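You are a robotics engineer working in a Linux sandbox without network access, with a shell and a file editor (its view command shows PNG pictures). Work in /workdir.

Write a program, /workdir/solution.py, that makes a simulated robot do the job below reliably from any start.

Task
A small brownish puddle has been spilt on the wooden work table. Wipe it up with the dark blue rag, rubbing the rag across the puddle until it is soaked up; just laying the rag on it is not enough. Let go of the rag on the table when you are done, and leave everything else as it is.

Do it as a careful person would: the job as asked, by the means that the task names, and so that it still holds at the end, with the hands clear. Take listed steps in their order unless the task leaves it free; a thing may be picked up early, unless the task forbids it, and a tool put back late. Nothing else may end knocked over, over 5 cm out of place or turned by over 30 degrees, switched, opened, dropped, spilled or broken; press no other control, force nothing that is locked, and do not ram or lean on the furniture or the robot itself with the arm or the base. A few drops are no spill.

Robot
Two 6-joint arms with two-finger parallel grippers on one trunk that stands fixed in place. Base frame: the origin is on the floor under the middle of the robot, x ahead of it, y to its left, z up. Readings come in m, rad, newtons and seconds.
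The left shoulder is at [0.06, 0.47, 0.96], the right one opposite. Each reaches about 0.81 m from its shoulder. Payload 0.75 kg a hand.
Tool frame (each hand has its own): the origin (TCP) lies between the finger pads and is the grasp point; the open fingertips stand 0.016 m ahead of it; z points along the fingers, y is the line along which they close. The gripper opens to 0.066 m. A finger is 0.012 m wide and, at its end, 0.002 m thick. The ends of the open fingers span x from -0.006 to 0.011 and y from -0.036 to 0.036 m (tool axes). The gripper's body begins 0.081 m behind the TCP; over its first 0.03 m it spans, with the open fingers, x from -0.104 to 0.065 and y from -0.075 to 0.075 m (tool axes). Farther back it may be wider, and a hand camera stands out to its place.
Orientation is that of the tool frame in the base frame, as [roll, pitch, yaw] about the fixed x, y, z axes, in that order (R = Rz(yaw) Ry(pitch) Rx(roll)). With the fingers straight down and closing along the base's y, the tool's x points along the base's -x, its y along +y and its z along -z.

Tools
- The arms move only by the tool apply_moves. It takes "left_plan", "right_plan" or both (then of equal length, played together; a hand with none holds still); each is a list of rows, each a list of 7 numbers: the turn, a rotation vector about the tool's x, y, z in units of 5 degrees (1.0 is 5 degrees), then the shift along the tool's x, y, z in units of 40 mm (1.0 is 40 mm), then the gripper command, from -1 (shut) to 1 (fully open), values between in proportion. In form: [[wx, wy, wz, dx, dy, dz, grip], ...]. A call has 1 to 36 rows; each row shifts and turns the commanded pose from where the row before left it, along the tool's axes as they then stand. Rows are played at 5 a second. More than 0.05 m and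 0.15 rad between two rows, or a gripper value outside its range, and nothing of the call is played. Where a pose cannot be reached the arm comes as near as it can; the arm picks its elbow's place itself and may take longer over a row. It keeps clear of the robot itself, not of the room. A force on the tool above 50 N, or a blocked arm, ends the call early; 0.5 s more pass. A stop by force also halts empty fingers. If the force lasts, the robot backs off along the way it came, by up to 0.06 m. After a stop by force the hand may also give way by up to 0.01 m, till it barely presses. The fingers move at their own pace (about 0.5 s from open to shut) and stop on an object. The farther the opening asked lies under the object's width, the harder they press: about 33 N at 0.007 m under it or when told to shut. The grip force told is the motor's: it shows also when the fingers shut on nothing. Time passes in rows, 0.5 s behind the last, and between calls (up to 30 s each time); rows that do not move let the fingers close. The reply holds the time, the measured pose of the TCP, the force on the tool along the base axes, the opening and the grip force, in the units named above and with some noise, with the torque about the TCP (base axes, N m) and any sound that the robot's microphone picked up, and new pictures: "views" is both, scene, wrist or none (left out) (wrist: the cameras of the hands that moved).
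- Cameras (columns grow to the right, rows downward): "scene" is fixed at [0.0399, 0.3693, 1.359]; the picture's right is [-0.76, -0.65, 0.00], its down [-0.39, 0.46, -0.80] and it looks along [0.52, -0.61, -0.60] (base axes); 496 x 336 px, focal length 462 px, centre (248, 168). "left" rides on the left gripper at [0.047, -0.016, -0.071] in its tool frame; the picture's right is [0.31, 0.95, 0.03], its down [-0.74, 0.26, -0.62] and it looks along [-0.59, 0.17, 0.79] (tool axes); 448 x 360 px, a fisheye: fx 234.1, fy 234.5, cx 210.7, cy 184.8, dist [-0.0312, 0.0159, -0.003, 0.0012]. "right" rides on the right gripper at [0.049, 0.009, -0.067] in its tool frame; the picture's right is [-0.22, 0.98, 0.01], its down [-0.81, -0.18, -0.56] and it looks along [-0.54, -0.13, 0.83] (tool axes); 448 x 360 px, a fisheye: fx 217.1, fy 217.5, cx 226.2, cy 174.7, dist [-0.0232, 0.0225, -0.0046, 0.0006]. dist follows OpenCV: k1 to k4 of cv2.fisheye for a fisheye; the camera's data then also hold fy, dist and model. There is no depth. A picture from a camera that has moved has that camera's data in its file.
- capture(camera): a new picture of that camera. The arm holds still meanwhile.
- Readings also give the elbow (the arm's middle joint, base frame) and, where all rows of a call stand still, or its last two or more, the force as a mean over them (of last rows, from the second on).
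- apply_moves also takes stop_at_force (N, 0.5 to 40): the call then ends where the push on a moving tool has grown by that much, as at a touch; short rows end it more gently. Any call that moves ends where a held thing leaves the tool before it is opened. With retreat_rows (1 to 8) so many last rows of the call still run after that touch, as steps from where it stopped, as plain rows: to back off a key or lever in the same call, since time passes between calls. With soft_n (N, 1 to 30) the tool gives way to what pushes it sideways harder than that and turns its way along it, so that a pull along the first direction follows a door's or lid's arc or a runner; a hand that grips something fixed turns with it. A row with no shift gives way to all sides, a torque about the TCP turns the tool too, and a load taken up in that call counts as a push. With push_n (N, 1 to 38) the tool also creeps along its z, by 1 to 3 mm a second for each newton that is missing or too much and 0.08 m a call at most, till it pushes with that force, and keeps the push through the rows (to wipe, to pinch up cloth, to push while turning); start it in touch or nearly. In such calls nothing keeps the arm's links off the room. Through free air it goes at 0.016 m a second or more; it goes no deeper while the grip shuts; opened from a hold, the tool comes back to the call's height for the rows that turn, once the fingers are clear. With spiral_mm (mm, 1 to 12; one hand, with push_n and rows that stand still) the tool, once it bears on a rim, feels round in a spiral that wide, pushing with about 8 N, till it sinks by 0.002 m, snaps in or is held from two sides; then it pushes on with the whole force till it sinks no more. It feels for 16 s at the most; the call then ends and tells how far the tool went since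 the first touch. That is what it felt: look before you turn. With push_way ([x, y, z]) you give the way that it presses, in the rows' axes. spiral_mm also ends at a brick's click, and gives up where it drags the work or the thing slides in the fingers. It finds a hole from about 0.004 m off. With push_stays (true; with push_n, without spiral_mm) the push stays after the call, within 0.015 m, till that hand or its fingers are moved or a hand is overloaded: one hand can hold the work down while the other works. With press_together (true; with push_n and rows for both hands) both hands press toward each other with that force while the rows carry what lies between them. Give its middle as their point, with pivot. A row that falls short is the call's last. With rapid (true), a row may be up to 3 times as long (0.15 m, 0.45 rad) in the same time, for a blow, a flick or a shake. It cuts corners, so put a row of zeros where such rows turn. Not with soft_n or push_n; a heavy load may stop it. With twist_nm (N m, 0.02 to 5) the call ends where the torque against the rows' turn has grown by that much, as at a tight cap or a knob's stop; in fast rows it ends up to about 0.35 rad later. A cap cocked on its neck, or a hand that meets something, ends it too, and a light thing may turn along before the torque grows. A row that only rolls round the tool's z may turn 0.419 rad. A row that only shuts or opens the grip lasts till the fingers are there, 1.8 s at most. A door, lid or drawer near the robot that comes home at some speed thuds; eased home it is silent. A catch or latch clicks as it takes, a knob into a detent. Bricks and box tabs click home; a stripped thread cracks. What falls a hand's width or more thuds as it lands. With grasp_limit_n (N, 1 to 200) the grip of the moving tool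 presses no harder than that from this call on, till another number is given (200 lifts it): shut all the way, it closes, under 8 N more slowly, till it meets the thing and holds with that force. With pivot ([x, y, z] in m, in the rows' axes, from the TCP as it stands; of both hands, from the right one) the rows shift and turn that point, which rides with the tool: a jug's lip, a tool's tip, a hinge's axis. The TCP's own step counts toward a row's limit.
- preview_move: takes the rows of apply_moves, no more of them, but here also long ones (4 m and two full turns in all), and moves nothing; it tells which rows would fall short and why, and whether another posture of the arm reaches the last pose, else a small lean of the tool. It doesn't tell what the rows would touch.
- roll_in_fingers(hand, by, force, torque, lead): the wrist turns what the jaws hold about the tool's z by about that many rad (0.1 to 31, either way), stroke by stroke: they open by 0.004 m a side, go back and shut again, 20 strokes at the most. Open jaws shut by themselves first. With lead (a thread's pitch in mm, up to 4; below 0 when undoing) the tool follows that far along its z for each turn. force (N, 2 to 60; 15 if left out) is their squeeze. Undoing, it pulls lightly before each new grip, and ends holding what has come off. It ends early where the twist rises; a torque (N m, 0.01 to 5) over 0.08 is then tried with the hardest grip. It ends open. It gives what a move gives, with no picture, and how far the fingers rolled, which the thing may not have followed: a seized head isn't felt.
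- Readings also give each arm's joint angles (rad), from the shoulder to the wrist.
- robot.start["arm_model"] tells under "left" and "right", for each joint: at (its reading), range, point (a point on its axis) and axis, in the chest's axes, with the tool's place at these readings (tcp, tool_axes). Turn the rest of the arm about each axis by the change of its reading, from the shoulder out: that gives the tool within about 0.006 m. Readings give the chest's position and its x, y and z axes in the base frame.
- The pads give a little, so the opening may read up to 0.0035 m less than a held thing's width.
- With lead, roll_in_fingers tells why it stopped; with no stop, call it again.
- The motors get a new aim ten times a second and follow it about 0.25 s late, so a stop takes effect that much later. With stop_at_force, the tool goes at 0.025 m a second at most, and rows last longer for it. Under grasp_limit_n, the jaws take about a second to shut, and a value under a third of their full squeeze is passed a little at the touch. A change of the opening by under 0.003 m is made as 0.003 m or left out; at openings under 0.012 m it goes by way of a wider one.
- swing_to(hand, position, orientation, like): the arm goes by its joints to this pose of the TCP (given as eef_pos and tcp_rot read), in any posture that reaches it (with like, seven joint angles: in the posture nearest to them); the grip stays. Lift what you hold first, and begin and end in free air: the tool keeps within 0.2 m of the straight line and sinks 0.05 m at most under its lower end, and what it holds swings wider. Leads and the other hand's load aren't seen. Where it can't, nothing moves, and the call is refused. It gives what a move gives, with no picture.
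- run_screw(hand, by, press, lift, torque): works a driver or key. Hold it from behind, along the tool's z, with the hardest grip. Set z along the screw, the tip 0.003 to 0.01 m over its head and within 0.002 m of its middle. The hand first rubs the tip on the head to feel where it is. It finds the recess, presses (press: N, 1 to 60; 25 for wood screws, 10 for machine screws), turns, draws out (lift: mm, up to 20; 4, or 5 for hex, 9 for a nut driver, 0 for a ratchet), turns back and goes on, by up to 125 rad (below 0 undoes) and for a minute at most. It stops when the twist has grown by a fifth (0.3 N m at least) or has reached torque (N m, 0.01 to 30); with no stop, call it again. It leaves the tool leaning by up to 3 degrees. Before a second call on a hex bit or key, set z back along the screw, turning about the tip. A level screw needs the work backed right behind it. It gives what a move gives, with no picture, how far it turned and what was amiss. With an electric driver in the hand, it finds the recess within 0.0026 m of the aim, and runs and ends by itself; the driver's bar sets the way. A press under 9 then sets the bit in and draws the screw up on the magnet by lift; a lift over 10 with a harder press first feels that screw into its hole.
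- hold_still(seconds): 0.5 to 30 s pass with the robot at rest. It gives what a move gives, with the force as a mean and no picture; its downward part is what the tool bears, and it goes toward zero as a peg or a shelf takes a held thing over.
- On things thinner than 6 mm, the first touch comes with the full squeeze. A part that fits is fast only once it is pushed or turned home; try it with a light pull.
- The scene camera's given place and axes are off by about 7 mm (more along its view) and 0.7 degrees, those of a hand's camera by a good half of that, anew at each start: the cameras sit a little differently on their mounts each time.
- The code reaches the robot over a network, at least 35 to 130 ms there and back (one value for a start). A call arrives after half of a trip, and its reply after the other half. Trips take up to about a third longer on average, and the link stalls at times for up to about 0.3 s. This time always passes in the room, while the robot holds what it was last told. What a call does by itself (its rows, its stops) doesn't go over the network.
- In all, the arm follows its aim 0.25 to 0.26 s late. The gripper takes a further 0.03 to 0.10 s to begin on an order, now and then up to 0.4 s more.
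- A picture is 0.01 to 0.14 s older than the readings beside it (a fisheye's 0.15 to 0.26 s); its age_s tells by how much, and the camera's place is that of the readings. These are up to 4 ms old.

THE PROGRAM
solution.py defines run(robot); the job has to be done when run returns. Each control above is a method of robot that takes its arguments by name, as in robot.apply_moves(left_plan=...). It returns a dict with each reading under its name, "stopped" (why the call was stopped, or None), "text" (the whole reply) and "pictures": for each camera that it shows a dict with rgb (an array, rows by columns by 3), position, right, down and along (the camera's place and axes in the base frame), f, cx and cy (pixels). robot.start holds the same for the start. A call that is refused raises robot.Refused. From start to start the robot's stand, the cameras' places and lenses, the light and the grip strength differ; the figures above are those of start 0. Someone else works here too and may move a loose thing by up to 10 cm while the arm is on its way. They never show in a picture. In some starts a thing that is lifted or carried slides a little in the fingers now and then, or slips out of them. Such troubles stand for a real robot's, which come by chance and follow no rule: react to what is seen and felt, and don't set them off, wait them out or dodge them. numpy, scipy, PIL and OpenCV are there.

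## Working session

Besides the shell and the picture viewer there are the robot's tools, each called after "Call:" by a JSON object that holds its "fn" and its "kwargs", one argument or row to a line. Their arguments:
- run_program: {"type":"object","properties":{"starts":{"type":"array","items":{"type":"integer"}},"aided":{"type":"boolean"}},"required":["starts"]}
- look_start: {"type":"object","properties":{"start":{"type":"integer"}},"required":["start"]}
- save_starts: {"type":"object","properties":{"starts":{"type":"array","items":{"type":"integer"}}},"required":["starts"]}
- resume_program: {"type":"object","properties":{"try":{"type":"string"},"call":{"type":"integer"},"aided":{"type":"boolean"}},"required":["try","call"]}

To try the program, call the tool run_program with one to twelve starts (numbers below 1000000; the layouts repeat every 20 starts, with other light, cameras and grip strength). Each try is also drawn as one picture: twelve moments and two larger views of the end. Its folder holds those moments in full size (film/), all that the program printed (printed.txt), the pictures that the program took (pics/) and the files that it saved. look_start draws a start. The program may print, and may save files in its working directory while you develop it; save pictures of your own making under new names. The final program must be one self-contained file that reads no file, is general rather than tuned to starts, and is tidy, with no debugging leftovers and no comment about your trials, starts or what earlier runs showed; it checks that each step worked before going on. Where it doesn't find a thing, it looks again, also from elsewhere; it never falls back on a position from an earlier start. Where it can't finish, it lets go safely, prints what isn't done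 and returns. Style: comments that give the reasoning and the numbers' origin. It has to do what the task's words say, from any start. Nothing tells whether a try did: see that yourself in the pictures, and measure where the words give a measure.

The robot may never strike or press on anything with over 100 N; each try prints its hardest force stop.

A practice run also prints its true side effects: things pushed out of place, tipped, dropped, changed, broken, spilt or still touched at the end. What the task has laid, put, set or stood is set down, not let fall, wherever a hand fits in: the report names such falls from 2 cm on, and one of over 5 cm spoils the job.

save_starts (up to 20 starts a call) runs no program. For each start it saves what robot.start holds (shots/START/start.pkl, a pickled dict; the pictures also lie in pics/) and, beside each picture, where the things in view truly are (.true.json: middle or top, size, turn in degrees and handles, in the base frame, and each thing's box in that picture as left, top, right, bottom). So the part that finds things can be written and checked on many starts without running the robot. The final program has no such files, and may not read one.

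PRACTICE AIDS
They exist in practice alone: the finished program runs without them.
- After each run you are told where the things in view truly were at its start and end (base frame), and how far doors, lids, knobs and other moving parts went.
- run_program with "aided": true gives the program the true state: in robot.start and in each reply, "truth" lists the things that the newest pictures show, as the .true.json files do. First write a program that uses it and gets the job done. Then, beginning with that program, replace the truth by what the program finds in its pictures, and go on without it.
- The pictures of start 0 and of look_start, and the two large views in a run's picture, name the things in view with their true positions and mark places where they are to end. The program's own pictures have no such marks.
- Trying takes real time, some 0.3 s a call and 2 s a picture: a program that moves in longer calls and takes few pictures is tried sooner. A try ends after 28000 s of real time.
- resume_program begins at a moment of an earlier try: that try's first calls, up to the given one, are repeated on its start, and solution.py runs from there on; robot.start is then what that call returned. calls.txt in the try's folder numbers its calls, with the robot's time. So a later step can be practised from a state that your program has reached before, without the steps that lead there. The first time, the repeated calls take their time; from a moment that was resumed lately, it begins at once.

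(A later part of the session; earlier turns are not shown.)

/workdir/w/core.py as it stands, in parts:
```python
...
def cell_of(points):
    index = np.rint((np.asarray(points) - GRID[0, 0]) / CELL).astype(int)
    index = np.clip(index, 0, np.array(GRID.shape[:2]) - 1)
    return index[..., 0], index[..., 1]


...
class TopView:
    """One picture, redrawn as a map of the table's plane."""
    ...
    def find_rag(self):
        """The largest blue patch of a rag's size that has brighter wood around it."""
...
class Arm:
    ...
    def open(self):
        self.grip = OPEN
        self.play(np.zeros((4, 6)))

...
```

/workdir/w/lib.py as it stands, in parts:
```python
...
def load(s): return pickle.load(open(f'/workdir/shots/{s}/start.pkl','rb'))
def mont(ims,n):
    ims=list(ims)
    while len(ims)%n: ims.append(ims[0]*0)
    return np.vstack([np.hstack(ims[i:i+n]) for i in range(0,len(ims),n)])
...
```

Call:
{"fn": "run_program", "kwargs": {
  "starts": [222,16,229,223,254,235]
}}

```text
start 222: the program ran to its end; ended at 89 s after 29 calls; force stops 0; side effects: none; picture: runs/016_start222/film.png
truly, at the start (base frame, m): dark blue rag middle [0.414, -0.09, 0.744], its own corners [[0.319, -0.037, 0.74], [0.365, -0.017, 0.741], [0.509, -0.086, 0.74], [0.481, -0.042, 0.74]], 55% lying open; white paper serviette middle [0.432, 0.323, 0.739], its own corners [[0.36, 0.348, 0.738], [0.368, 0.356, 0.738], [0.492, 0.368, 0.739], [0.483, 0.373, 0.738]], 53% lying open; wooden craft stick middle [0.579, 0.187, 0.795], turned -131.0 degrees; waxy gold tin middle [0.555, -0.153, 0.758], turned -145.0 degrees; scale unit key middle [0.376, 0.405, 0.76], slid to -0.0 (shut 0.0, open 0.001); wooden craft stick middle [0.604, 0.236, 0.797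], turned 144.0 degrees; wooden craft stick middle [0.595, 0.266, 0.799], turned -142.0 degrees; scale tare key middle [0.374, 0.425, 0.76], slid to -0.0 (shut 0.0, open 0.001); wooden craft stick middle [0.629, 0.186, 0.799], turned -135.0 degrees; purple wax bowl middle [0.606, 0.217, 0.767], turned -19.0 degrees; scale power key middle [0.371, 0.445, 0.76], slid to -0.0 (shut 0.0, open 0.001); probe thermometer middle [0.597, 0.035, 0.744], turned 89.0 degrees; wick sticker middle [0.529, 0.336, 0.738], turned -107.0 degrees; probe sheath middle [0.6, -0.025, 0.744], turned 94.0 degrees; teal gas lighter middle [0.631, 0.099, 0.743], turned -95.0 degrees; gold tin lid middle [0.669, -0.053, 0.777], turned -57.0 degrees
truly, at the end (base frame, m): dark blue rag middle [0.447, -0.058, 0.746], its own corners [[0.407, 0.018, 0.74], [0.416, 0.001, 0.754], [0.531, -0.049, 0.74], [0.487, -0.01, 0.74]], 45% lying open; wooden craft stick middle [0.579, 0.187, 0.795], turned -131.0 degrees; probe thermometer middle [0.597, 0.035, 0.744], turned 89.0 degrees; wooden craft stick middle [0.629, 0.186, 0.799], turned -135.0 degrees; wooden craft stick middle [0.604, 0.236, 0.797], turned 144.0 degrees; white paper serviette middle [0.432, 0.323, 0.739], its own corners [[0.36, 0.348, 0.738], [0.368, 0.356, 0.738], [0.492, 0.368, 0.739], [0.483, 0.373, 0.738]], 53% lying open; wooden craft stick middle [0.595, 0.266, 0.799], turned -142.0 degrees; purple wax bowl middle [0.606, 0.217, 0.767], turned -19.0 degrees; lighter button middle [0.621, 0.067, 0.743], slid to -0.0 (shut 0.0, open 0.004); probe sheath middle [0.6, -0.025, 0.744], turned 94.0 degrees; teal gas lighter middle [0.631, 0.099, 0.743], turned -95.0 degrees; copper tin lid middle [0.639, 0.021, 0.745], turned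 -89.0 degrees; wick sticker middle [0.529, 0.336, 0.738], turned -107.0 degrees; waxy gold tin middle [0.555, -0.153, 0.758], turned -145.0 degrees; gold tin lid middle [0.669, -0.053, 0.777], turned -57.0 degrees; shut gold tin middle [0.669, -0.053, 0.759], turned -57.0 degrees
truly, parts that move: scale unit key slides from 0 (shut) to 1 (open) mm: -0 at the start, -0 to -0 on the way, -0 at the end; scale tare key slides from 0 (shut) to 1 (open) mm: -0 at the start, -0 to -0 on the way, -0 at the end; scale power key slides from 0 (shut) to 1 (open) mm: -0 at the start, -0 to -0 on the way, -0 at the end; lighter button slides from 0 (shut) to 4 (open) mm: -0 at the start, -0 to -0 on the way, -0 at the end; thermometer unit key slides from 0 (shut) to 1 (open) mm: -0 at the start, -0 to -0 on the way, -0 at the end

start 16: the program ran to its end; ended at 85 s after 28 calls; force stops 0; side effects: none; picture: runs/016_start16/film.png
truly, at the start (base frame, m): dark blue rag middle [0.474, -0.087, 0.746], its own corners [[0.38, -0.036, 0.741], [0.425, -0.015, 0.742], [0.57, -0.083, 0.741], [0.541, -0.039, 0.741]], 55% lying open; waxy gold tin middle [0.682, -0.112, 0.759], turned -98.0 degrees; probe sheath middle [0.661, -0.021, 0.745], turned 94.0 degrees; white paper serviette middle [0.49, 0.326, 0.741], its own corners [[0.418, 0.35, 0.739], [0.426, 0.358, 0.739], [0.55, 0.371, 0.74], [0.541, 0.376, 0.74]], 53% lying open; scale unit key middle [0.434, 0.407, 0.761], slid to -0.0 (shut 0.0, open 0.001); wooden craft stick middle [0.638, 0.19, 0.797], turned -131.0 degrees; scale tare key middle [0.431, 0.427, 0.761], slid to -0.0 (shut 0.0, open 0.001); gold tin lid middle [0.739, -0.035, 0.778], turned -89.0 degrees; probe thermometer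 middle [0.657, 0.038, 0.745], turned 89.0 degrees; copper tin lid middle [0.699, 0.025, 0.746], turned -89.0 degrees; scale power key middle [0.429, 0.447, 0.761], slid to -0.0 (shut 0.0, open 0.001); wooden craft stick middle [0.654, 0.27, 0.8], turned -142.0 degrees; wooden craft stick middle [0.663, 0.24, 0.798], turned 145.0 degrees; shut gold tin middle [0.739, -0.035, 0.76], turned -89.0 degrees; wooden craft stick middle [0.688, 0.189, 0.8], turned -135.0 degrees; purple wax bowl middle [0.665, 0.221, 0.768], turned -19.0 degrees
truly, at the end (base frame, m): dark blue rag middle [0.458, -0.071, 0.75], its own corners [[0.368, -0.032, 0.763], [0.4, -0.026, 0.767], [0.543, -0.036, 0.741], [0.489, -0.004, 0.741]], 48% lying open; wooden craft stick middle [0.638, 0.19, 0.797], turned -131.0 degrees; probe thermometer middle [0.657, 0.038, 0.745], turned 89.0 degrees; probe sheath middle [0.661, -0.021, 0.745], turned 94.0 degrees; wooden craft stick middle [0.688, 0.189, 0.8], turned -135.0 degrees; wooden craft stick middle [0.663, 0.24, 0.798], turned 145.0 degrees; white paper serviette middle [0.49, 0.326, 0.741], its own corners [[0.418, 0.35, 0.739], [0.426, 0.358, 0.739], [0.55, 0.371, 0.74], [0.541, 0.376, 0.74]], 53% lying open; purple wax bowl middle [0.665, 0.221, 0.768], turned -19.0 degrees; wooden craft stick middle [0.654, 0.27, 0.8], turned -142.0 degrees; copper tin lid middle [0.699, 0.025, 0.746], turned -89.0 degrees; waxy gold tin middle [0.682, -0.112, 0.759], turned -98.0 degrees; gold tin lid middle [0.739, -0.035, 0.778], turned -89.0 degrees; shut gold tin middle [0.739, -0.035, 0.76], turned -89.0 degrees; wick sticker middle [0.599, 0.338, 0.739], turned -142.0 degrees; scale unit key middle [0.434, 0.407, 0.761], slid to -0.0 (shut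 0.0, open 0.001); black tin middle [0.768, 0.028, 0.756], turned -89.0 degrees
truly, parts that move: scale unit key slides from 0 (shut) to 1 (open) mm: -0 at the start, -0 to -0 on the way, -0 at the end; scale tare key slides from 0 (shut) to 1 (open) mm: -0 at the start, -0 to -0 on the way, -0 at the end; scale power key slides from 0 (shut) to 1 (open) mm: -0 at the start, -0 to -0 on the way, -0 at the end; thermometer unit key slides from 0 (shut) to 1 (open) mm: -0 at the start, -0 to -0 on the way, -0 at the end; lighter button slides from 0 (shut) to 4 (open) mm: -0 at the start, -0 to -0 on the way, -0 at the end

start 229: the program ran to its end; ended at 113 s after 56 calls; force stops 0; side effects: none; picture: runs/016_start229/film.png
truly, at the start (base frame, m): dark blue rag middle [0.447, -0.042, 0.738], its own corners [[0.352, 0.008, 0.734], [0.397, 0.029, 0.735], [0.542, -0.037, 0.734], [0.513, 0.006, 0.734]], 55% lying open; wooden craft stick middle [0.608, 0.236, 0.789], turned -131.0 degrees; white paper serviette middle [0.459, 0.371, 0.733], its own corners [[0.387, 0.395, 0.732], [0.395, 0.402, 0.732], [0.519, 0.416, 0.733], [0.509, 0.422, 0.732]], 53% lying open; wooden craft stick middle [0.633, 0.286, 0.791], turned 145.0 degrees; wooden craft stick middle [0.623, 0.316, 0.793], turned -141.0 degrees; probe thermometer middle [0.629, 0.085, 0.738], turned 90.0 degrees; wooden craft stick middle [0.658, 0.236, 0.793], turned -134.0 degrees; purple wax bowl middle [0.635, 0.267, 0.761], turned -18.0 degrees; scale unit key middle [0.402, 0.452, 0.754], slid to -0.0 (shut 0.0, open 0.001); teal gas lighter middle [0.661, 0.15, 0.737], turned -94.0 degrees; probe sheath middle [0.633, 0.025, 0.738], turned 94.0 degrees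; scale tare key middle [0.4, 0.472, 0.754], slid to -0.0 (shut 0.0, open 0.001); copper tin lid middle [0.671, 0.071, 0.739], turned -88.0 degrees; wick sticker middle [0.582, 0.4, 0.732], turned -92.0 degrees; scale power key middle [0.397, 0.491, 0.754], slid to -0.0 (shut 0.0, open 0.001); waxy gold tin middle [0.632, -0.062, 0.752], turned -65.0 degrees
truly, at the end (base frame, m): dark blue rag middle [0.468, -0.032, 0.741], its own corners [[0.386, 0.006, 0.734], [0.418, 0.015, 0.737], [0.538, 0.016, 0.734], [0.502, 0.035, 0.734]], 48% lying open; probe sheath middle [0.633, 0.025, 0.738], turned 94.0 degrees; waxy gold tin middle [0.632, -0.062, 0.752], turned -65.0 degrees; probe thermometer middle [0.629, 0.085, 0.738], turned 90.0 degrees; wooden craft stick middle [0.608, 0.236, 0.789], turned -131.0 degrees; lighter button middle [0.652, 0.117, 0.737], slid to -0.0 (shut 0.0, open 0.004); copper tin lid middle [0.671, 0.071, 0.739], turned -88.0 degrees; teal gas lighter middle [0.661, 0.15, 0.737], turned -94.0 degrees; wooden craft stick middle [0.658, 0.236, 0.793], turned -134.0 degrees; wooden craft stick middle [0.633, 0.286, 0.791], turned 145.0 degrees; purple wax bowl middle [0.635, 0.267, 0.761], turned -18.0 degrees; wooden craft stick middle [0.623, 0.316, 0.793], turned -141.0 degrees; black tin middle [0.74, 0.076, 0.749], turned -88.0 degrees; white paper serviette middle [0.459, 0.371, 0.733], its own corners [[0.387, 0.395, 0.732], [0.395, 0.402, 0.732], [0.519, 0.416, 0.733], [0.509, 0.422, 0.732]], 53% lying open; black tin lid middle [0.725, 0.161, 0.737], turned -88.0 degrees; steel melting mug middle [0.787, -0.086, 0.777], turned -79.0 degrees
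truly, parts that move: scale unit key slides from 0 (shut) to 1 (open) mm: -0 at the start, -0 to -0 on the way, -0 at the end; scale tare key slides from 0 (shut) to 1 (open) mm: -0 at the start, -0 to -0 on the way, -0 at the end; scale power key slides from 0 (shut) to 1 (open) mm: -0 at the start, -0 to -0 on the way, -0 at the end; lighter button slides from 0 (shut) to 4 (open) mm: -0 at the start, -0 to -0 on the way, -0 at the end; thermometer unit key slides from 0 (shut) to 1 (open) mm: -0 at the start, -0 to -0 on the way, -0 at the end; thermometer power key slides from 0 (shut) to 1 (open) mm: -0 at the start, -0 to -0 on the way, -0 at the end
Not done: the table was rubbed but is not seen to be dry; the rag could not be picked up.

start 223: the program ran to its end; ended at 88 s after 28 calls; force stops 0; side effects: none; picture: runs/016_start223/film.png
truly, at the start (base frame, m): dark blue rag middle [0.482, -0.828, 0.756], its own corners [[0.395, -0.766, 0.751], [0.442, -0.751, 0.752], [0.578, -0.835, 0.751], [0.554, -0.788, 0.751]], 55% lying open; crumpled tissue middle [0.559, 0.009, 0.761]; scale unit key middle [0.502, -0.332, 0.771], slid to -0.0 (shut 0.0, open 0.001); scale tare key middle [0.502, -0.312, 0.771], slid to -0.0 (shut 0.0, open 0.001); white paper serviette middle [0.548, -0.42, 0.751], its own corners [[0.48, -0.387, 0.749], [0.488, -0.38, 0.749], [0.613, -0.382, 0.75], [0.604, -0.376, 0.75]], 53% lying open; scale power key middle [0.502, -0.292, 0.771], slid to -0.0 (shut 0.0, open 0.001); white kitchen scale middle [0.58, -0.277, 0.766], turned -90.0 degrees; wooden craft stick middle [0.678, -0.572, 0.807], turned -138.0 degrees; wooden craft stick middle [0.704, -0.495, 0.81], turned -149.0 degrees;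 wooden craft stick middle [0.709, -0.526, 0.808], turned 138.0 degrees
truly, at the end (base frame, m): dark blue rag middle [0.536, -0.81, 0.757], its own corners [[0.483, -0.733, 0.755], [0.501, -0.735, 0.769], [0.627, -0.818, 0.751], [0.604, -0.774, 0.751]], 50% lying open; wooden craft stick middle [0.678, -0.572, 0.807], turned -138.0 degrees; wooden craft stick middle [0.709, -0.526, 0.808], turned 138.0 degrees; probe thermometer middle [0.679, -0.725, 0.756], turned 83.0 degrees; wooden craft stick middle [0.728, -0.579, 0.81], turned -142.0 degrees; crumpled tissue middle [0.559, 0.009, 0.761]; wooden craft stick middle [0.704, -0.495, 0.81], turned -149.0 degrees; purple wax bowl middle [0.709, -0.545, 0.778], turned -26.0 degrees; white paper serviette middle [0.548, -0.42, 0.751], its own corners [[0.48, -0.387, 0.749], [0.488, -0.38, 0.749], [0.613, -0.382, 0.75], [0.604, -0.376, 0.75]], 53% lying open; teal gas lighter middle [0.72, -0.665, 0.754], turned -102.0 degrees; probe sheath middle [0.675, -0.785, 0.756], turned 87.0 degrees; copper tin lid middle [0.719, -0.744, 0.757], turned -96.0 degrees; wick sticker middle [0.685, -0.456, 0.749], turned -146.0 degrees; scale unit key middle [0.502, -0.332, 0.771], slid to -0.0 (shut 0.0, open 0.001); black tin lid middle [0.784, -0.662, 0.755], turned -96.0 degrees; gold tin lid middle [0.752, -0.808, 0.788], turned -96.0 degrees
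truly, parts that move: scale unit key slides from 0 (shut) to 1 (open) mm: -0 at the start, -0 to -0 on the way, -0 at the end; scale tare key slides from 0 (shut) to 1 (open) mm: -0 at the start, -0 to -0 on the way, -0 at the end; scale power key slides from 0 (shut) to 1 (open) mm: -0 at the start, -0 to -0 on the way, -0 at the end; lighter button slides from 0 (shut) to 4 (open) mm: -0 at the start, -0 to -0 on the way, -0 at the end; thermometer power key slides from 0 (shut) to 1 (open) mm: -0 at the start, -0 to -0 on the way, -0 at the end

start 254: the program ran to its end; ended at 143 s after 51 calls; force stops 0; side effects: none; picture: runs/016_start254/film.png
truly, at the start (base frame, m): dark blue rag middle [0.601, -0.745, 0.755], its own corners [[0.506, -0.695, 0.751], [0.55, -0.674, 0.752], [0.696, -0.739, 0.751], [0.667, -0.696, 0.751]], 55% lying open; crumpled tissue middle [0.563, 0.094, 0.761]; scale unit key middle [0.552, -0.252, 0.77], slid to -0.0 (shut 0.0, open 0.001); white kitchen scale middle [0.622, -0.186, 0.765], turned -82.0 degrees; white paper serviette middle [0.61, -0.332, 0.75], its own corners [[0.538, -0.309, 0.748], [0.545, -0.301, 0.749], [0.669, -0.286, 0.749], [0.66, -0.281, 0.749]], 53% lying open; wick sticker middle [0.644, -0.396, 0.749], turned -147.0 degrees
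truly, at the end (base frame, m): dark blue rag middle [0.582, -0.739, 0.755], its own corners [[0.504, -0.671, 0.751], [0.555, -0.667, 0.75], [0.672, -0.738, 0.751], [0.646, -0.695, 0.751]], 54% lying open; wooden craft stick middle [0.76, -0.465, 0.806], turned -130.0 degrees; wick sticker middle [0.644, -0.396, 0.749], turned -147.0 degrees; probe thermometer middle [0.782, -0.617, 0.755], turned 90.0 degrees; wooden craft stick middle [0.81, -0.465, 0.809], turned -134.0 degrees; wooden craft stick middle [0.784, -0.415, 0.808], turned 146.0 degrees; white paper serviette middle [0.61, -0.332, 0.75], its own corners [[0.538, -0.309, 0.748], [0.545, -0.301, 0.749], [0.669, -0.286, 0.749], [0.66, -0.281, 0.749]], 53% lying open; wooden craft stick middle [0.775, -0.385, 0.81], turned -141.0 degrees; purple wax bowl middle [0.787, -0.434, 0.777], turned -18.0 degrees; lighter button middle [0.805, -0.584, 0.753], slid to -0.0 (shut 0.0, open 0.004); teal gas lighter middle [0.814, -0.552, 0.753], turned -94.0 degrees; probe sheath middle [0.786, -0.676, 0.755], turned 95.0 degrees; copper tin lid middle [0.824, -0.63, 0.756], turned -88.0 degrees; waxy gold tin middle [0.774, -0.758, 0.768], turned -101.0 degrees; scale power key middle [0.547, -0.212, 0.77], slid to -0.0 (shut 0.0, open 0.001); crumpled tissue middle [0.563, 0.094, 0.761]
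truly, parts that move: scale unit key slides from 0 (shut) to 1 (open) mm: -0 at the start, -0 to -0 on the way, -0 at the end; lighter button slides from 0 (shut) to 4 (open) mm: -0 at the start, -0 to -0 on the way, -0 at the end; scale power key slides from 0 (shut) to 1 (open) mm: -0 at the start, -0 to -0 on the way, -0 at the end; scale tare key slides from 0 (shut) to 1 (open) mm: -0 at the start, -0 to -0 on the way, -0 at the end; thermometer power key slides from 0 (shut) to 1 (open) mm: -0 at the start, -0 to -0 on the way, -0 at the end

start 235: the program ran to its end; ended at 87 s after 29 calls; force stops 0; side effects: none; picture: runs/016_start235/film.png
truly, at the start (base frame, m): dark blue rag middle [0.426, -0.039, 0.74], its own corners [[0.327, 0.005, 0.736], [0.37, 0.029, 0.737], [0.52, -0.026, 0.736], [0.488, 0.015, 0.736]], 55% lying open; wooden craft stick middle [0.565, 0.252, 0.792], turned -126.0 degrees; white paper serviette middle [0.405, 0.374, 0.736], its own corners [[0.332, 0.393, 0.734], [0.339, 0.401, 0.734], [0.461, 0.424, 0.735], [0.452, 0.429, 0.734]], 53% lying open; wooden craft stick middle [0.573, 0.333, 0.795], turned -137.0 degrees; wooden craft stick middle [0.585, 0.304, 0.793], turned 150.0 degrees; wooden craft stick middle [0.614, 0.256, 0.795], turned -130.0 degrees; purple wax bowl middle [0.589, 0.285, 0.763], turned -14.0 degrees; scale unit key middle [0.342, 0.45, 0.756], slid to -0.0 (shut 0.0, open 0.001); scale tare key middle [0.338, 0.47, 0.756], slid to -0.0 (shut 0.0, open 0.001); probe thermometer middle [0.597, 0.103, 0.74], turned 94.0 degrees; scale power key middle [0.334, 0.49, 0.756], slid to -0.0 (shut 0.0, open 0.001); teal gas lighter middle [0.624, 0.17, 0.739], turned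 -90.0 degrees; waxy gold tin middle [0.633, -0.062, 0.754], turned -49.0 degrees; white kitchen scale middle [0.407, 0.521, 0.751], turned -78.0 degrees; probe sheath middle [0.605, 0.043, 0.74], turned 99.0 degrees; copper tin lid middle [0.64, 0.092, 0.741], turned -84.0 degrees
truly, at the end (base frame, m): dark blue rag middle [0.474, -0.018, 0.741], its own corners [[0.407, 0.027, 0.736], [0.422, 0.031, 0.746], [0.549, 0.025, 0.736], [0.5, 0.047, 0.736]], 46% lying open; wooden craft stick middle [0.565, 0.252, 0.792], turned -126.0 degrees; probe thermometer middle [0.597, 0.103, 0.74], turned 94.0 degrees; white paper serviette middle [0.405, 0.374, 0.736], its own corners [[0.332, 0.393, 0.734], [0.339, 0.401, 0.734], [0.461, 0.424, 0.735], [0.452, 0.429, 0.734]], 53% lying open; wooden craft stick middle [0.585, 0.304, 0.793], turned 150.0 degrees; wooden craft stick middle [0.614, 0.256, 0.795], turned -130.0 degrees; wooden craft stick middle [0.573, 0.333, 0.795], turned -137.0 degrees; purple wax bowl middle [0.589, 0.285, 0.763], turned -14.0 degrees; lighter button middle [0.618, 0.136, 0.739], slid to -0.0 (shut 0.0, open 0.004); probe sheath middle [0.605, 0.043, 0.74], turned 99.0 degrees; teal gas lighter middle [0.624, 0.17, 0.739], turned -90.0 degrees; copper tin lid middle [0.64, 0.092, 0.741], turned -84.0 degrees; scale unit key middle [0.342, 0.45, 0.756], slid to -0.0 (shut 0.0, open 0.001); wick sticker middle [0.555, 0.362, 0.734], turned -126.0 degrees; scale tare key middle [0.338, 0.47, 0.756], slid to -0.0 (shut 0.0, open 0.001); black tin lid middle [0.687, 0.186, 0.739], turned -84.0 degrees
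truly, parts that move: scale unit key slides from 0 (shut) to 1 (open) mm: -0 at the start, -0 to -0 on the way, -0 at the end; scale tare key slides from 0 (shut) to 1 (open) mm: -0 at the start, -0 to -0 on the way, -0 at the end; scale power key slides from 0 (shut) to 1 (open) mm: -0 at the start, -0 to -0 on the way, -0 at the end; lighter button slides from 0 (shut) to 4 (open) mm: -0 at the start, -0 to -0 on the way, -0 at the end; thermometer unit key slides from 0 (shut) to 1 (open) mm: -0 at the start, -0 to -0 on the way, -0 at the end; thermometer power key slides from 0 (shut) to 1 (open) mm: -0 at the start, -0 to -0 on the way, -0 at the end
```

```bash
cd /workdir/runs; ls | tail -30; cat 016_start229/log.txt | cut -c1-220; ls 016_start229/pics; cat ../w/tail.py
```

```text
009_start22
010_start100
010_start101
010_start102
010_start103
010_start104
010_start105
010_start106
010_start107
011_start117
011_start120
011_start128
012_start109
012_start110
012_start111
012_start112
012_start113
012_start114
012_start115
012_start116
012_start118
012_start119
012_start48
012_start57
016_start16
016_start222
016_start223
016_start229
016_start235
016_start254
  find_rag -> S(scene 0.97 [ 0.454 -0.032] 175)
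  find_rag -> S(left 0.52 [ 0.439 -0.039] 143)
  find_rag -> S(right 0.53 [ 0.438 -0.043] 123)
  locate_rag -> [ 0.454 -0.032]
  find_puddle -> S(scene 0.74 [ 0.379 -0.579] 50)
  find_puddle -> S(left 1.13 [0.422 0.144] 61)
  find_puddle -> S(right 1.09 [0.436 0.148] 69)
r t5.6 n19 pushNone [0.3327, -0.4685, 1.0179] [3.128, -0.003, 3.136] F[13.6, 1.5, 1.7] w0.066   
l t8.1 n9 pushNone [0.3943, 0.1379, 0.9442] [-3.141, 0.007, 2.363] F[-11.2, 11.3, -2.2] w0.066   
l t9.2 n2 pushNone [0.3943, 0.1379, 0.9442] [-3.142, 0.007, 2.361] F[-6.5, 7.4, -0.7] w0.066   PIC1
  find_puddle -> S(left 1.14 [0.42  0.143] 62)
  locate_puddle -> [S(left 1.14 [0.42  0.143] 62) S(left 1.13 [0.422 0.144] 61) S(right 1.09 [0.436 0.148] 69)]
l t11.5 n7 pushNone [0.5151, 0.1501, 0.9396] [3.141, -0.003, 2.524] F[-27.0, 18.4, -7.2] w0.066   
l t12.5 n2 pushNone [0.5152, 0.1501, 0.9397] [3.141, -0.003, 2.524] F[-27.7, 19.3, -6.1] w0.066   PIC2
l t15.3 n10 pushNone [0.3823, 0.024, 0.935] [3.14, -0.007, 2.199] F[-14.6, 21.0, -6.9] w0.066   
l t16.3 n2 pushNone [0.3823, 0.024, 0.9351] [3.14, -0.007, 2.199] F[-14.8, 22.1, -6.5] w0.066   PIC3
  find_rag -> S(left 0.31 [ 0.419 -0.033] 109)
  pinch_place -> [ 0.412 -0.026]
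l t18.7 n8 pushNone [0.4094, -0.026, 0.8183] [3.138, 0.133, 2.189] F[-16.3, 23.5, 2.2] w0.066   
l t19.7 n2 pushNone [0.4095, -0.026, 0.8183] [3.138, 0.133, 2.189] F[-16.8, 23.7, 2.7] w0.066   PIC4
  rag_shift -> [[0. 0.] 1.0]
l t22.1 n8 push7.0 [0.4118, -0.0301, 0.7987] [3.14, 0.148, 2.189] F[2.8, -4.6, 5.9] w0.0559   
l t24.4 n8 push7.0 [0.412, -0.0307, 0.7737] [3.14, 0.148, 2.187] F[2.9, -5.0, 4.5] w0.0559   
l t26.6 n8 push7.0 [0.4126, -0.0318, 0.7561] [3.14, 0.159, 2.187] F[-1.4, 3.3, 9.8] w0.0559   
l t28.8 n8 push7.0 [0.4126, -0.0318, 0.7558] [3.141, 0.159, 2.187] F[-13.1, 17.5, 12.2] w0.0559   
l t31.6 n6 push7.0 [0.4134, -0.0341, 0.7549] [-3.141, 0.171, 2.187] F[-4.4, 6.6, 12.0] w0.0085   
  take_rag -> True
l t35.2 n15 push4.0 [0.4227, 0.1332, 0.7538] [-3.14, 0.044, 2.179] F[11.9, -19.1, 9.1] w0.0085   
l t42.0 n31 push4.0 [0.4316, 0.113, 0.7544] [3.135, 0.023, 2.192] F[10.9, -4.8, 8.8] w0.0085   
l t49.3 n33 push4.0 [0.4392, 0.183, 0.7534] [3.133, 0.023, 2.192] F[16.3, -4.6, 9.4] w0.0085   
l t54.5 n23 push4.0 [0.4094, 0.1368, 0.7538] [3.129, 0.04, 2.194] F[18.5, -8.6, 10.4] w0.0085   
l t59.5 n22 push4.0 [0.3978, 0.1023, 0.754] [3.127, 0.042, 2.194] F[14.0, -4.8, 12.3] w0.0085   
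l t66.1 n30 push4.0 [0.4308, 0.1887, 0.7535] [3.134, 0.049, 2.18] F[16.4, -13.4, 9.1] w0.0085   
l t71.9 n26 push4.0 [0.4025, 0.1866, 0.7532] [3.133, 0.03, 2.192] F[-11.0, 15.3, 18.4] w0.0085   
l t78.3 n29 push4.0 [0.4144, 0.132, 0.7542] [-3.14, 0.024, 2.18] F[-14.7, 9.2, 8.9] w0.0085   
  rub -> None
  free_place -> [ 0.436 -0.044]
l t82.0 n15 push1.0 [0.4441, -0.0336, 0.7558] [3.135, 0.295, 2.185] F[-17.9, 25.6, 6.4] w0.0085   
l t83.8 n4 pushNone [0.4446, -0.0354, 0.7571] [3.137, 0.298, 2.189] F[-7.4, 11.5, 7.6] w0.0653   
l t85.4 n5 pushNone [0.4369, -0.0295, 0.8079] [-3.141, 0.242, 2.188] F[-2.2, 3.1, -8.5] w0.0658   
l t86.7 n3 pushNone [0.4429, -0.0362, 0.8425] [3.138, 0.297, 2.187] F[-1.8, 1.7, -8.8] w0.0658   
l t88.7 n7 pushNone [0.379, 0.0139, 0.9326] [3.136, 0.009, 2.175] F[-1.4, 1.9, -9.6] w0.0658   
l t89.7 n2 pushNone [0.3784, 0.0135, 0.934] [3.138, 0.009, 2.175] F[-3.7, 4.1, -9.2] w0.0658   PIC5
  find_rag -> None
l t91.2 n4 pushNone [0.3784, 0.0135, 0.934] [3.138, 0.009, 2.175] F[-2.5, 4.6, -9.8] w0.0658   
r t92.6 n4 pushNone [0.3324, -0.4686, 1.0178] [3.128, -0.003, 3.136] F[12.5, 1.0, 0.7] w0.066   
l t93.6 n2 pushNone [0.3771, 0.014, 0.9352] [-3.14, 0.002, 2.175] F[-5.2, 6.6, -8.1] w0.0658   
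l t94.6 n2 pushNone [0.3773, 0.0137, 0.9361] [-3.14, 0.004, 2.175] F[-5.2, 6.9, -8.6] w0.0658   PIC6
  find_rag -> None
  find_rag -> S(scene 0.76 [ 0.477 -0.029] 143)
  locate_rag -> [ 0.477 -0.029]
l t96.0 n3 pushNone [0.3941, 0.0284, 0.9332] [3.141, 0.0, 2.22] F[21.7, -28.9, 4.4] w0.0658   
l t97.0 n2 pushNone [0.3941, 0.0284, 0.9332] [3.141, 0.0, 2.22] F[21.4, -30.2, 4.4] w0.0658   PIC8
  find_rag -> None
  find_rag -> S(scene 0.76 [ 0.477 -0.029] 143)
  locate_rag -> [ 0.477 -0.029]
l t98.2 n2 pushNone [0.3955, 0.029, 0.9348] [-3.141, 0.001, 2.223] F[-6.1, 7.2, -8.3] w0.0658   
l t99.2 n2 pushNone [0.3955, 0.029, 0.9348] [-3.141, 0.001, 2.223] F[-6.8, 7.4, -8.3] w0.0658   PIC10
  find_rag -> None
  find_rag -> S(scene 0.76 [ 0.477 -0.029] 143)
  locate_rag -> [ 0.477 -0.029]
l t100.4 n2 pushNone [0.3975, 0.0289, 0.9375] [3.141, 0.009, 2.225] F[-10.3, 10.8, -7.0] w0.0658   
l t101.5 n2 pushNone [0.3975, 0.0289, 0.9375] [3.141, 0.009, 2.225] F[-9.9, 11.2, -7.3] w0.0658   PIC12
  find_rag -> None
  find_rag -> S(scene 0.76 [ 0.477 -0.029] 143)
  locate_rag -> [ 0.477 -0.029]
l t102.7 n2 pushNone [0.3976, 0.0287, 0.9375] [3.141, 0.01, 2.225] F[-7.1, 9.4, -3.3] w0.0658   
l t103.7 n2 pushNone [0.3976, 0.0287, 0.9375] [3.141, 0.01, 2.225] F[-7.1, 10.0, -4.7] w0.0658   PIC14
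  find_rag -> None
  find_rag -> S(scene 0.76 [ 0.477 -0.029] 143)
  locate_rag -> [ 0.477 -0.029]
l t105.0 n2 pushNone [0.3974, 0.0284, 0.9374] [-3.14, 0.011, 2.222] F[7.7, -8.9, 5.1] w0.0658   
l t106.0 n2 pushNone [0.3973, 0.0284, 0.9368] [-3.14, 0.011, 2.222] F[10.7, -14.7, 5.9] w0.0658   PIC16
  find_rag -> None
  find_rag -> S(scene 0.76 [ 0.477 -0.029] 143)
  locate_rag -> [ 0.477 -0.029]
l t107.2 n2 pushNone [0.3968, 0.0282, 0.9368] [3.141, 0.009, 2.222] F[-4.0, 7.0, -0.8] w0.0658   
l t108.2 n2 pushNone [0.3968, 0.0282, 0.9368] [3.141, 0.009, 2.222] F[-5.6, 7.9, -1.1] w0.0658   PIC18
  find_rag -> None
  find_rag -> S(scene 0.76 [ 0.477 -0.029] 143)
  locate_rag -> [ 0.477 -0.029]
l t109.4 n2 pushNone [0.3959, 0.0284, 0.935] [-3.141, 0.002, 2.224] F[-13.4, 20.0, -2.5] w0.0658   
l t110.4 n2 pushNone [0.3959, 0.0284, 0.935] [-3.141, 0.002, 2.224] F[-13.1, 19.3, -4.7] w0.0658   PIC20
  find_rag -> None
  find_rag -> S(scene 0.76 [ 0.477 -0.029] 143)
  locate_rag -> [ 0.477 -0.029]
l t112.0 n4 pushNone [0.3959, 0.0284, 0.935] [-3.141, 0.002, 2.224] F[-14.6, 20.0, -3.9] w0.0658   
r t113.4 n4 pushNone [0.3324, -0.4686, 1.0178] [3.128, -0.003, 3.136] F[10.9, 0.6, 0.8] w0.066   
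000_left.json
000_left.png
000_right.json
000_right.png
000_scene.json
000_scene.png
004_left.json
004_left.png
007_left.json
007_left.png
009_left.json
009_left.png
012_left.json
012_left.png
041_left.json
041_left.png
046_left.json
046_left.png
047_scene.json
047_scene.png
049_left.json
049_left.png
050_scene.json
050_scene.png
052_left.json
052_left.png
053_scene.json
053_scene.png
055_left.json
055_left.png
056_scene.json
056_scene.png
058_left.json
058_left.png
059_scene.json
059_scene.png
061_left.json
061_left.png
062_scene.json
062_scene.png
064_left.json
064_left.png
065_scene.json
065_scene.png
067_left.json
067_left.png
068_scene.json
068_scene.png

# ---- development logging
import pickle as _pk
_run=run
def _short(x):
    if isinstance(x,Sighting): return f'S({x.view.camera} {x.score:.2f} {x.centre.round(3)} {area(x.mask)*1e4:.0f})'
    if isinstance(x,(list,tuple)): return '['+' '.join(_short(y) for y in x)+']'
    if isinstance(x,np.ndarray) and x.dtype==bool: return f'mask {area(x)*1e4:.1f}cm2 '+(str(GRID[x].mean(0).round(3)) if x.any() else '')
    if isinstance(x,np.ndarray): return str(x.round(3)).replace('\n','') if x.size<5 else f'pts{len(x)} {x.mean(0).round(3)}'
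    return str(x)[:40]
def _trace(c,n):
    if not hasattr(c,n): return
    f=getattr(c,n)
    def g(*a,**k):
        r=f(*a,**k); _LOG.append(f'  {n} -> {_short(r)}'); return r
    setattr(c,n,g)
_LOG=[]
for _n in ['find_rag','find_puddle']: _trace(TopView,_n)
for _n in ['locate_rag','locate_puddle','pinch_place','rag_shift','take_rag','free_place','rub','puddle_centreX','wet_spots','inspect']: _trace(Job,_n)
class _Spy:
    def __init__(s,r): s.r=r; s.start=r.start; s.Refused=r.Refused; s.keep=[r.start]
    def capture(s,**k):
        r=s.r.capture(**k); s.keep.append(r); return r
    def apply_moves(s,**k):
        r=s.r.apply_moves(**k); h='left' if 'left_plan' in k else 'right'
        extra=[l[:150] for l in r['text'].split('\n') if not l.startswith(('left_','right_','chest','clock','truth',h+' joints allow'))]
        _LOG.append(f"{h[0]} t{r['clock']} n{len(k[h+'_plan'])} push{k.get('push_n')} {r[h+'_eef_pos']} {r[h+'_tcp_rot']} F{r[h+'_wrist_force']} w{r[h+'_gripper_width']} {r['stopped'] or ''} {extra or ''} {'PIC%d'%len(s.keep) if r.get('pictures') else ''}")
        if r.get('pictures'): s.keep.append(r)
        return r
_J=[]
_init=Job.__init__
def _i2(self,r): _init(self,r); _J.append(self)
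Job.__init__=_i2
def run(robot):
    s=_Spy(robot); _LOG.clear()
    try: _run(s)
    finally:
        j=_J[-1]
        if j.nearest_room is not None: np.savez_compressed('maps.npz',bare=j.bare,room=np.linalg.norm(j.nearest_room+j.sightings[0].centre-GRID,axis=-1)<1e-6,centre=j.sightings[0].centre,pc=j.puddle_centre(),z=j.table_z)
        _pk.dump(s.keep,open('keep.pkl','wb')); open('log.txt','w').write('\n'.join(_LOG)+'\n')
```

```bash
cd /workdir/runs; cat 016_start254/log.txt | cut -c1-220; ls 016_start254/pics
```

```text
  find_rag -> S(scene 0.59 [ 0.581 -0.741] 145)
  find_rag -> None
  find_rag -> None
  locate_rag -> [ 0.581 -0.741]
  find_puddle -> S(scene 1.18 [ 0.579 -0.571] 50)
  find_puddle -> S(left 0.68 [0.187 0.161] 36)
  find_puddle -> S(right 0.74 [ 0.608 -0.586] 64)
r t5.9 n17 pushNone [0.5674, -0.5491, 0.9378] [3.136, -0.005, 2.986] F[-21.8, 4.1, -4.1] w0.0661   
r t7.0 n2 pushNone [0.5675, -0.5491, 0.9378] [3.136, -0.005, 2.986] F[-21.3, 4.7, -4.0] w0.0661   PIC1
  find_puddle -> S(right 1.17 [ 0.581 -0.575] 63)
  locate_puddle -> [S(right 1.17 [ 0.581 -0.575] 63) S(scene 1.18 [ 0.579 -0.571] 50)]
r t9.1 n6 pushNone [0.6118, -0.4567, 0.9392] [3.141, -0.003, -3.122] F[-28.2, -1.5, -5.6] w0.0661   
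r t10.0 n2 pushNone [0.6119, -0.4568, 0.9392] [3.141, -0.003, -3.122] F[-28.3, 0.0, -6.2] w0.0661   PIC2
r t13.3 n13 pushNone [0.5626, -0.7068, 0.9424] [3.138, 0.0, 2.702] F[-25.9, 12.4, -5.6] w0.0661   
r t14.3 n2 pushNone [0.5627, -0.7068, 0.9425] [3.138, 0.0, 2.702] F[-25.9, 12.7, -6.2] w0.0661   PIC3
  find_rag -> S(right 1.00 [ 0.597 -0.76 ] 198)
  pinch_place -> [ 0.588 -0.756]
r t16.6 n8 pushNone [0.5867, -0.7556, 0.8133] [3.14, 0.086, 2.646] F[-22.7, 12.7, 1.7] w0.0661   
r t17.5 n2 pushNone [0.5873, -0.7562, 0.8135] [3.14, 0.089, 2.644] F[-10.5, 7.3, 4.2] w0.0661   PIC4
  rag_shift -> [[0.004 0.006] 0.90559506]
r t20.0 n8 push7.0 [0.5887, -0.7573, 0.791] [-3.141, 0.101, 2.644] F[-4.8, 4.0, 4.4] w0.056   
r t22.1 n8 push7.0 [0.5908, -0.7587, 0.7712] [-3.141, 0.112, 2.644] F[7.7, -3.7, 9.2] w0.056   
r t24.3 n8 push7.0 [0.5913, -0.759, 0.7708] [-3.14, 0.115, 2.646] F[-11.6, 7.5, 11.8] w0.056   
r t27.1 n6 push7.0 [0.5914, -0.7614, 0.7702] [-3.138, 0.117, 2.644] F[-17.0, 9.5, 11.6] w0.0081   
  take_rag -> True
r t30.9 n16 push4.0 [0.584, -0.5887, 0.7695] [-3.138, 0.08, 2.632] F[16.8, -9.4, 10.3] w0.0081   
r t37.6 n31 push4.0 [0.5731, -0.6029, 0.7694] [3.128, 0.082, 2.643] F[21.2, -1.6, 8.5] w0.0081   
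r t44.8 n33 push4.0 [0.5924, -0.5411, 0.7694] [3.131, 0.077, 2.641] F[21.5, -0.8, 6.8] w0.0081   
r t50.2 n24 push4.0 [0.5591, -0.5776, 0.7695] [3.129, 0.086, 2.642] F[19.7, -2.5, 9.0] w0.0081   
r t55.4 n23 push4.0 [0.5455, -0.614, 0.7694] [3.13, 0.082, 2.648] F[-6.1, 7.0, 10.5] w0.0081   
r t62.5 n33 push4.0 [0.602, -0.5396, 0.7696] [-3.142, 0.086, 2.635] F[21.2, -6.2, 8.1] w0.0081   
r t68.5 n27 push4.0 [0.5665, -0.5277, 0.769] [3.13, 0.079, 2.65] F[-4.6, 5.7, 9.0] w0.0081   
r t75.5 n32 push4.0 [0.5765, -0.592, 0.7695] [-3.141, 0.072, 2.639] F[-18.7, 1.4, 9.4] w0.0081   
  rub -> None
  free_place -> [ 0.574 -0.752]
r t79.0 n14 push1.0 [0.5794, -0.7382, 0.7702] [3.138, 0.042, 2.644] F[-22.2, 13.5, 7.5] w0.0081   
r t80.8 n4 pushNone [0.5788, -0.7422, 0.7711] [3.136, 0.04, 2.647] F[-19.7, 13.4, 8.0] w0.0653   
r t82.3 n5 pushNone [0.5717, -0.7398, 0.8225] [3.138, -0.023, 2.648] F[0.3, -0.5, -8.5] w0.0655   
r t83.5 n3 pushNone [0.5781, -0.7437, 0.8618] [3.14, 0.051, 2.644] F[32.4, -16.3, -0.7] w0.0655   
r t85.3 n6 pushNone [0.5546, -0.709, 0.9468] [-3.14, -0.002, 2.689] F[3.0, -1.2, -8.1] w0.0655   
r t86.2 n2 pushNone [0.5546, -0.7089, 0.9472] [-3.14, -0.002, 2.689] F[11.1, -6.3, -4.3] w0.0655   PIC5
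  find_rag -> S(right 0.88 [ 0.582 -0.743] 165)
r t88.7 n9 pushNone [0.5704, -0.5559, 0.9496] [-3.13, 0.0, 2.979] F[27.4, -4.6, 3.1] w0.0655   
r t89.7 n2 pushNone [0.5703, -0.5559, 0.9496] [-3.13, 0.0, 2.979] F[26.4, -4.9, 2.4] w0.0655   PIC6
  wet_spots -> mask 2.6cm2 [ 0.557 -0.492]
r t92.2 n9 pushNone [0.5563, -0.706, 0.968] [3.137, 0.04, 2.7] F[-23.7, 11.6, -6.5] w0.0655   
r t93.2 n2 pushNone [0.5563, -0.7089, 0.948] [3.136, 0.0, 2.693] F[-25.4, 12.9, -6.4] w0.0655   
r t94.2 n2 pushNone [0.5566, -0.7092, 0.9479] [3.136, 0.0, 2.693] F[-25.2, 12.5, -6.2] w0.0655   PIC7
  find_rag -> S(right 0.89 [ 0.582 -0.743] 164)
  pinch_place -> [ 0.572 -0.738]
r t96.2 n7 pushNone [0.57, -0.7366, 0.8243] [3.14, -0.01, 2.658] F[-23.0, 12.2, 2.2] w0.0655   
r t97.2 n2 pushNone [0.5701, -0.7366, 0.8242] [3.14, -0.01, 2.658] F[-22.7, 12.5, 1.8] w0.0655   PIC8
  rag_shift -> [[0.002 0.006] 0.9603116]
r t99.6 n8 push7.0 [0.5716, -0.7381, 0.8018] [3.14, -0.002, 2.655] F[-5.6, 3.1, 4.9] w0.0557   
r t101.8 n8 push7.0 [0.5728, -0.7388, 0.7779] [3.14, 0.002, 2.655] F[-0.1, 1.1, 4.4] w0.0557   
r t104.0 n8 push7.0 [0.5744, -0.7399, 0.7705] [3.14, 0.014, 2.655] F[3.4, -1.9, 11.9] w0.0554   
r t106.1 n8 push7.0 [0.5744, -0.7399, 0.7705] [3.14, 0.014, 2.655] F[3.5, -0.8, 11.6] w0.0554   
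r t108.7 n6 push7.0 [0.5753, -0.7414, 0.7695] [3.14, 0.021, 2.653] F[11.0, -5.6, 12.5] w0.0084   
  take_rag -> True
r t113.1 n19 push4.0 [0.5571, -0.5273, 0.7691] [-3.14, 0.024, 2.644] F[16.5, -8.5, 10.8] w0.0081   
r t116.5 n14 push4.0 [0.5619, -0.501, 0.7692] [3.136, 0.014, 2.655] F[-18.9, 0.1, 13.1] w0.0081   
r t120.7 n18 push4.0 [0.5698, -0.5103, 0.7693] [3.133, 0.021, 2.655] F[21.2, -0.9, 7.5] w0.0081   
r t124.7 n17 push4.0 [0.571, -0.5223, 0.7694] [3.136, 0.024, 2.648] F[20.4, -6.5, 8.3] w0.0081   
r t127.5 n11 push4.0 [0.5504, -0.5097, 0.7693] [3.14, 0.016, 2.653] F[-18.9, -0.3, 12.8] w0.0081   
  rub -> None
  free_place -> [ 0.574 -0.752]
r t132.3 n21 push1.0 [0.5769, -0.7419, 0.7707] [3.138, 0.033, 2.656] F[-22.4, 14.1, 7.2] w0.0081   
r t134.1 n4 pushNone [0.5767, -0.7439, 0.7706] [3.133, 0.035, 2.657] F[1.1, 0.9, 9.1] w0.0653   
r t135.7 n5 pushNone [0.5687, -0.7449, 0.8244] [3.136, -0.017, 2.655] F[0.2, 0.0, -7.6] w0.0658   
r t136.8 n3 pushNone [0.5752, -0.7468, 0.8592] [3.136, 0.033, 2.655] F[6.2, -4.5, -6.3] w0.0658   
r t138.6 n6 pushNone [0.5563, -0.7097, 0.949] [-3.14, 0.016, 2.69] F[24.6, -12.4, 0.9] w0.0658   
r t139.6 n2 pushNone [0.5562, -0.7097, 0.949] [-3.14, 0.016, 2.69] F[25.2, -12.1, 0.2] w0.0658   PIC9
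  find_rag -> S(right 0.94 [ 0.577 -0.753] 170)
r t142.0 n9 pushNone [0.5677, -0.5531, 0.9482] [-3.128, -0.005, 2.974] F[26.1, -4.3, 1.8] w0.0658   
r t143.0 n2 pushNone [0.5677, -0.5531, 0.9481] [-3.128, -0.005, 2.974] F[25.6, -5.2, 2.0] w0.0658   PIC10
  wet_spots -> mask 0.0cm2 
000_left.json
000_left.png
000_right.json
000_right.png
000_scene.json
000_scene.png
003_right.json
003_right.png
005_right.json
005_right.png
008_right.json
008_right.png
010_right.json
010_right.png
038_right.json
038_right.png
041_right.json
041_right.png
045_right.json
045_right.png
047_right.json
047_right.png
069_right.json
069_right.png
071_right.json
071_right.png
```

View /workdir/runs/016_start229/film.png

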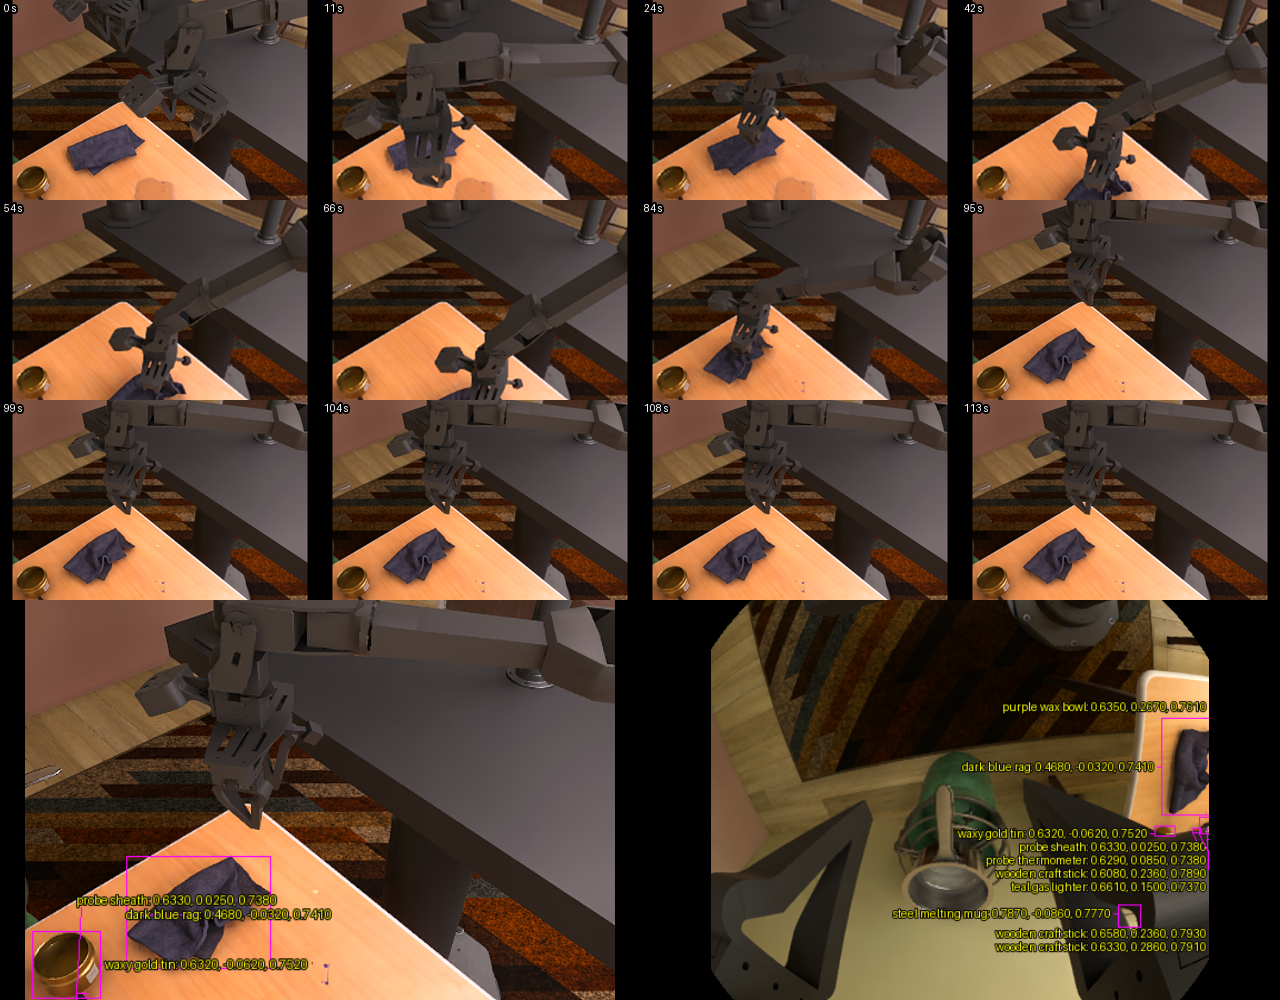

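```bash
cd /workdir/w; cat > rg.py <<'E'
import sys,pickle
from core import *
from lib import mont
K=pickle.load(open(f'/workdir/runs/{sys.argv[1]}/keep.pkl','rb'))
ims=[]
for i in map(int,sys.argv[3:]):
    r=K[i];c=sys.argv[2]
    v=TopView(r,c,0.735)
    ims.append(cv2.resize(np.asarray(r['pictures'][c]['rgb'])[:,:,::-1],(448,360)))
    ctr=np.array(r[c+'_eef_pos'][:2])+[0.04,-0.04];a,b=cell_of(ctr)
    im=(np.exp(v.colour)-4).clip(0,255).astype('u1')[:,:,::-1].copy()
    m=np.zeros_like(im);m[v.wood]=(0,160,255);m[v.cloth]=(255,0,0);m[v.fingers&~v.seen]=(90,90,90)
    for x in (im,m):
        x=np.pad(x,((120,120),(120,120),(0,0)))[a+30:a+210,b+8:b+232]
        ims.append(cv2.resize(x,(448,360),interpolation=0))
    print(i,v.find_rag() and v.find_rag()[0])
    pa,pb=cell_of(np.array([0.455,-0.03]))
    print(v.light[pa-8:pa+8:4,pb-8:pb+8:4].round(2),v.blueness[pa-8:pa+8:4,pb-8:pb+8:4].round(2),(v.colour[...,0]-v.colour[...,1])[pa-8:pa+8:4,pb-8:pb+8:4].round(2))
cv2.imwrite('o.png',mont(ims,3))
E
python3 rg.py 016_start229 left 3 5 8
```

```text
3 0.3145870122856757
[[3.35 3.56 3.47 3.35]
 [3.36 3.51 3.55 3.41]
 [3.26 3.38 3.54 3.41]
 [3.23 3.35 3.49 3.44]] [[0.3  0.22 0.25 0.23]
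 [0.3  0.23 0.21 0.26]
 [0.27 0.27 0.24 0.2 ]
 [0.23 0.26 0.23 0.24]] [[ 0.13  0.01  0.12  0.08]
 [ 0.07 -0.09  0.08  0.13]
 [-0.03  0.03  0.08 -0.01]
 [-0.02  0.02  0.    0.04]]
5 None
[[3.34 3.04 2.9  3.26]
 [3.45 3.26 3.04 3.1 ]
 [3.48 3.28 3.23 2.92]
 [3.47 3.34 3.24 2.89]] [[0.26 0.26 0.23 0.23]
 [0.27 0.26 0.25 0.29]
 [0.26 0.24 0.26 0.27]
 [0.26 0.24 0.26 0.33]] [[ 0.03 -0.01 -0.02  0.01]
 [ 0.07  0.03  0.02  0.06]
 [ 0.07  0.01  0.05  0.16]
 [ 0.1  -0.11  0.07  0.08]]
8 None
[[3.38 2.98 2.92 3.29]
 [3.49 3.3  2.95 3.21]
 [3.47 3.3  3.09 2.97]
 [3.48 3.28 3.29 2.86]] [[0.22 0.22 0.28 0.24]
 [0.24 0.25 0.32 0.28]
 [0.28 0.25 0.34 0.29]
 [0.25 0.24 0.23 0.32]] [[-0.01  0.2   0.09  0.03]
 [ 0.06  0.01  0.09  0.05]
 [ 0.09  0.1   0.13  0.04]
 [-0.02 -0.06  0.05  0.01]]
```

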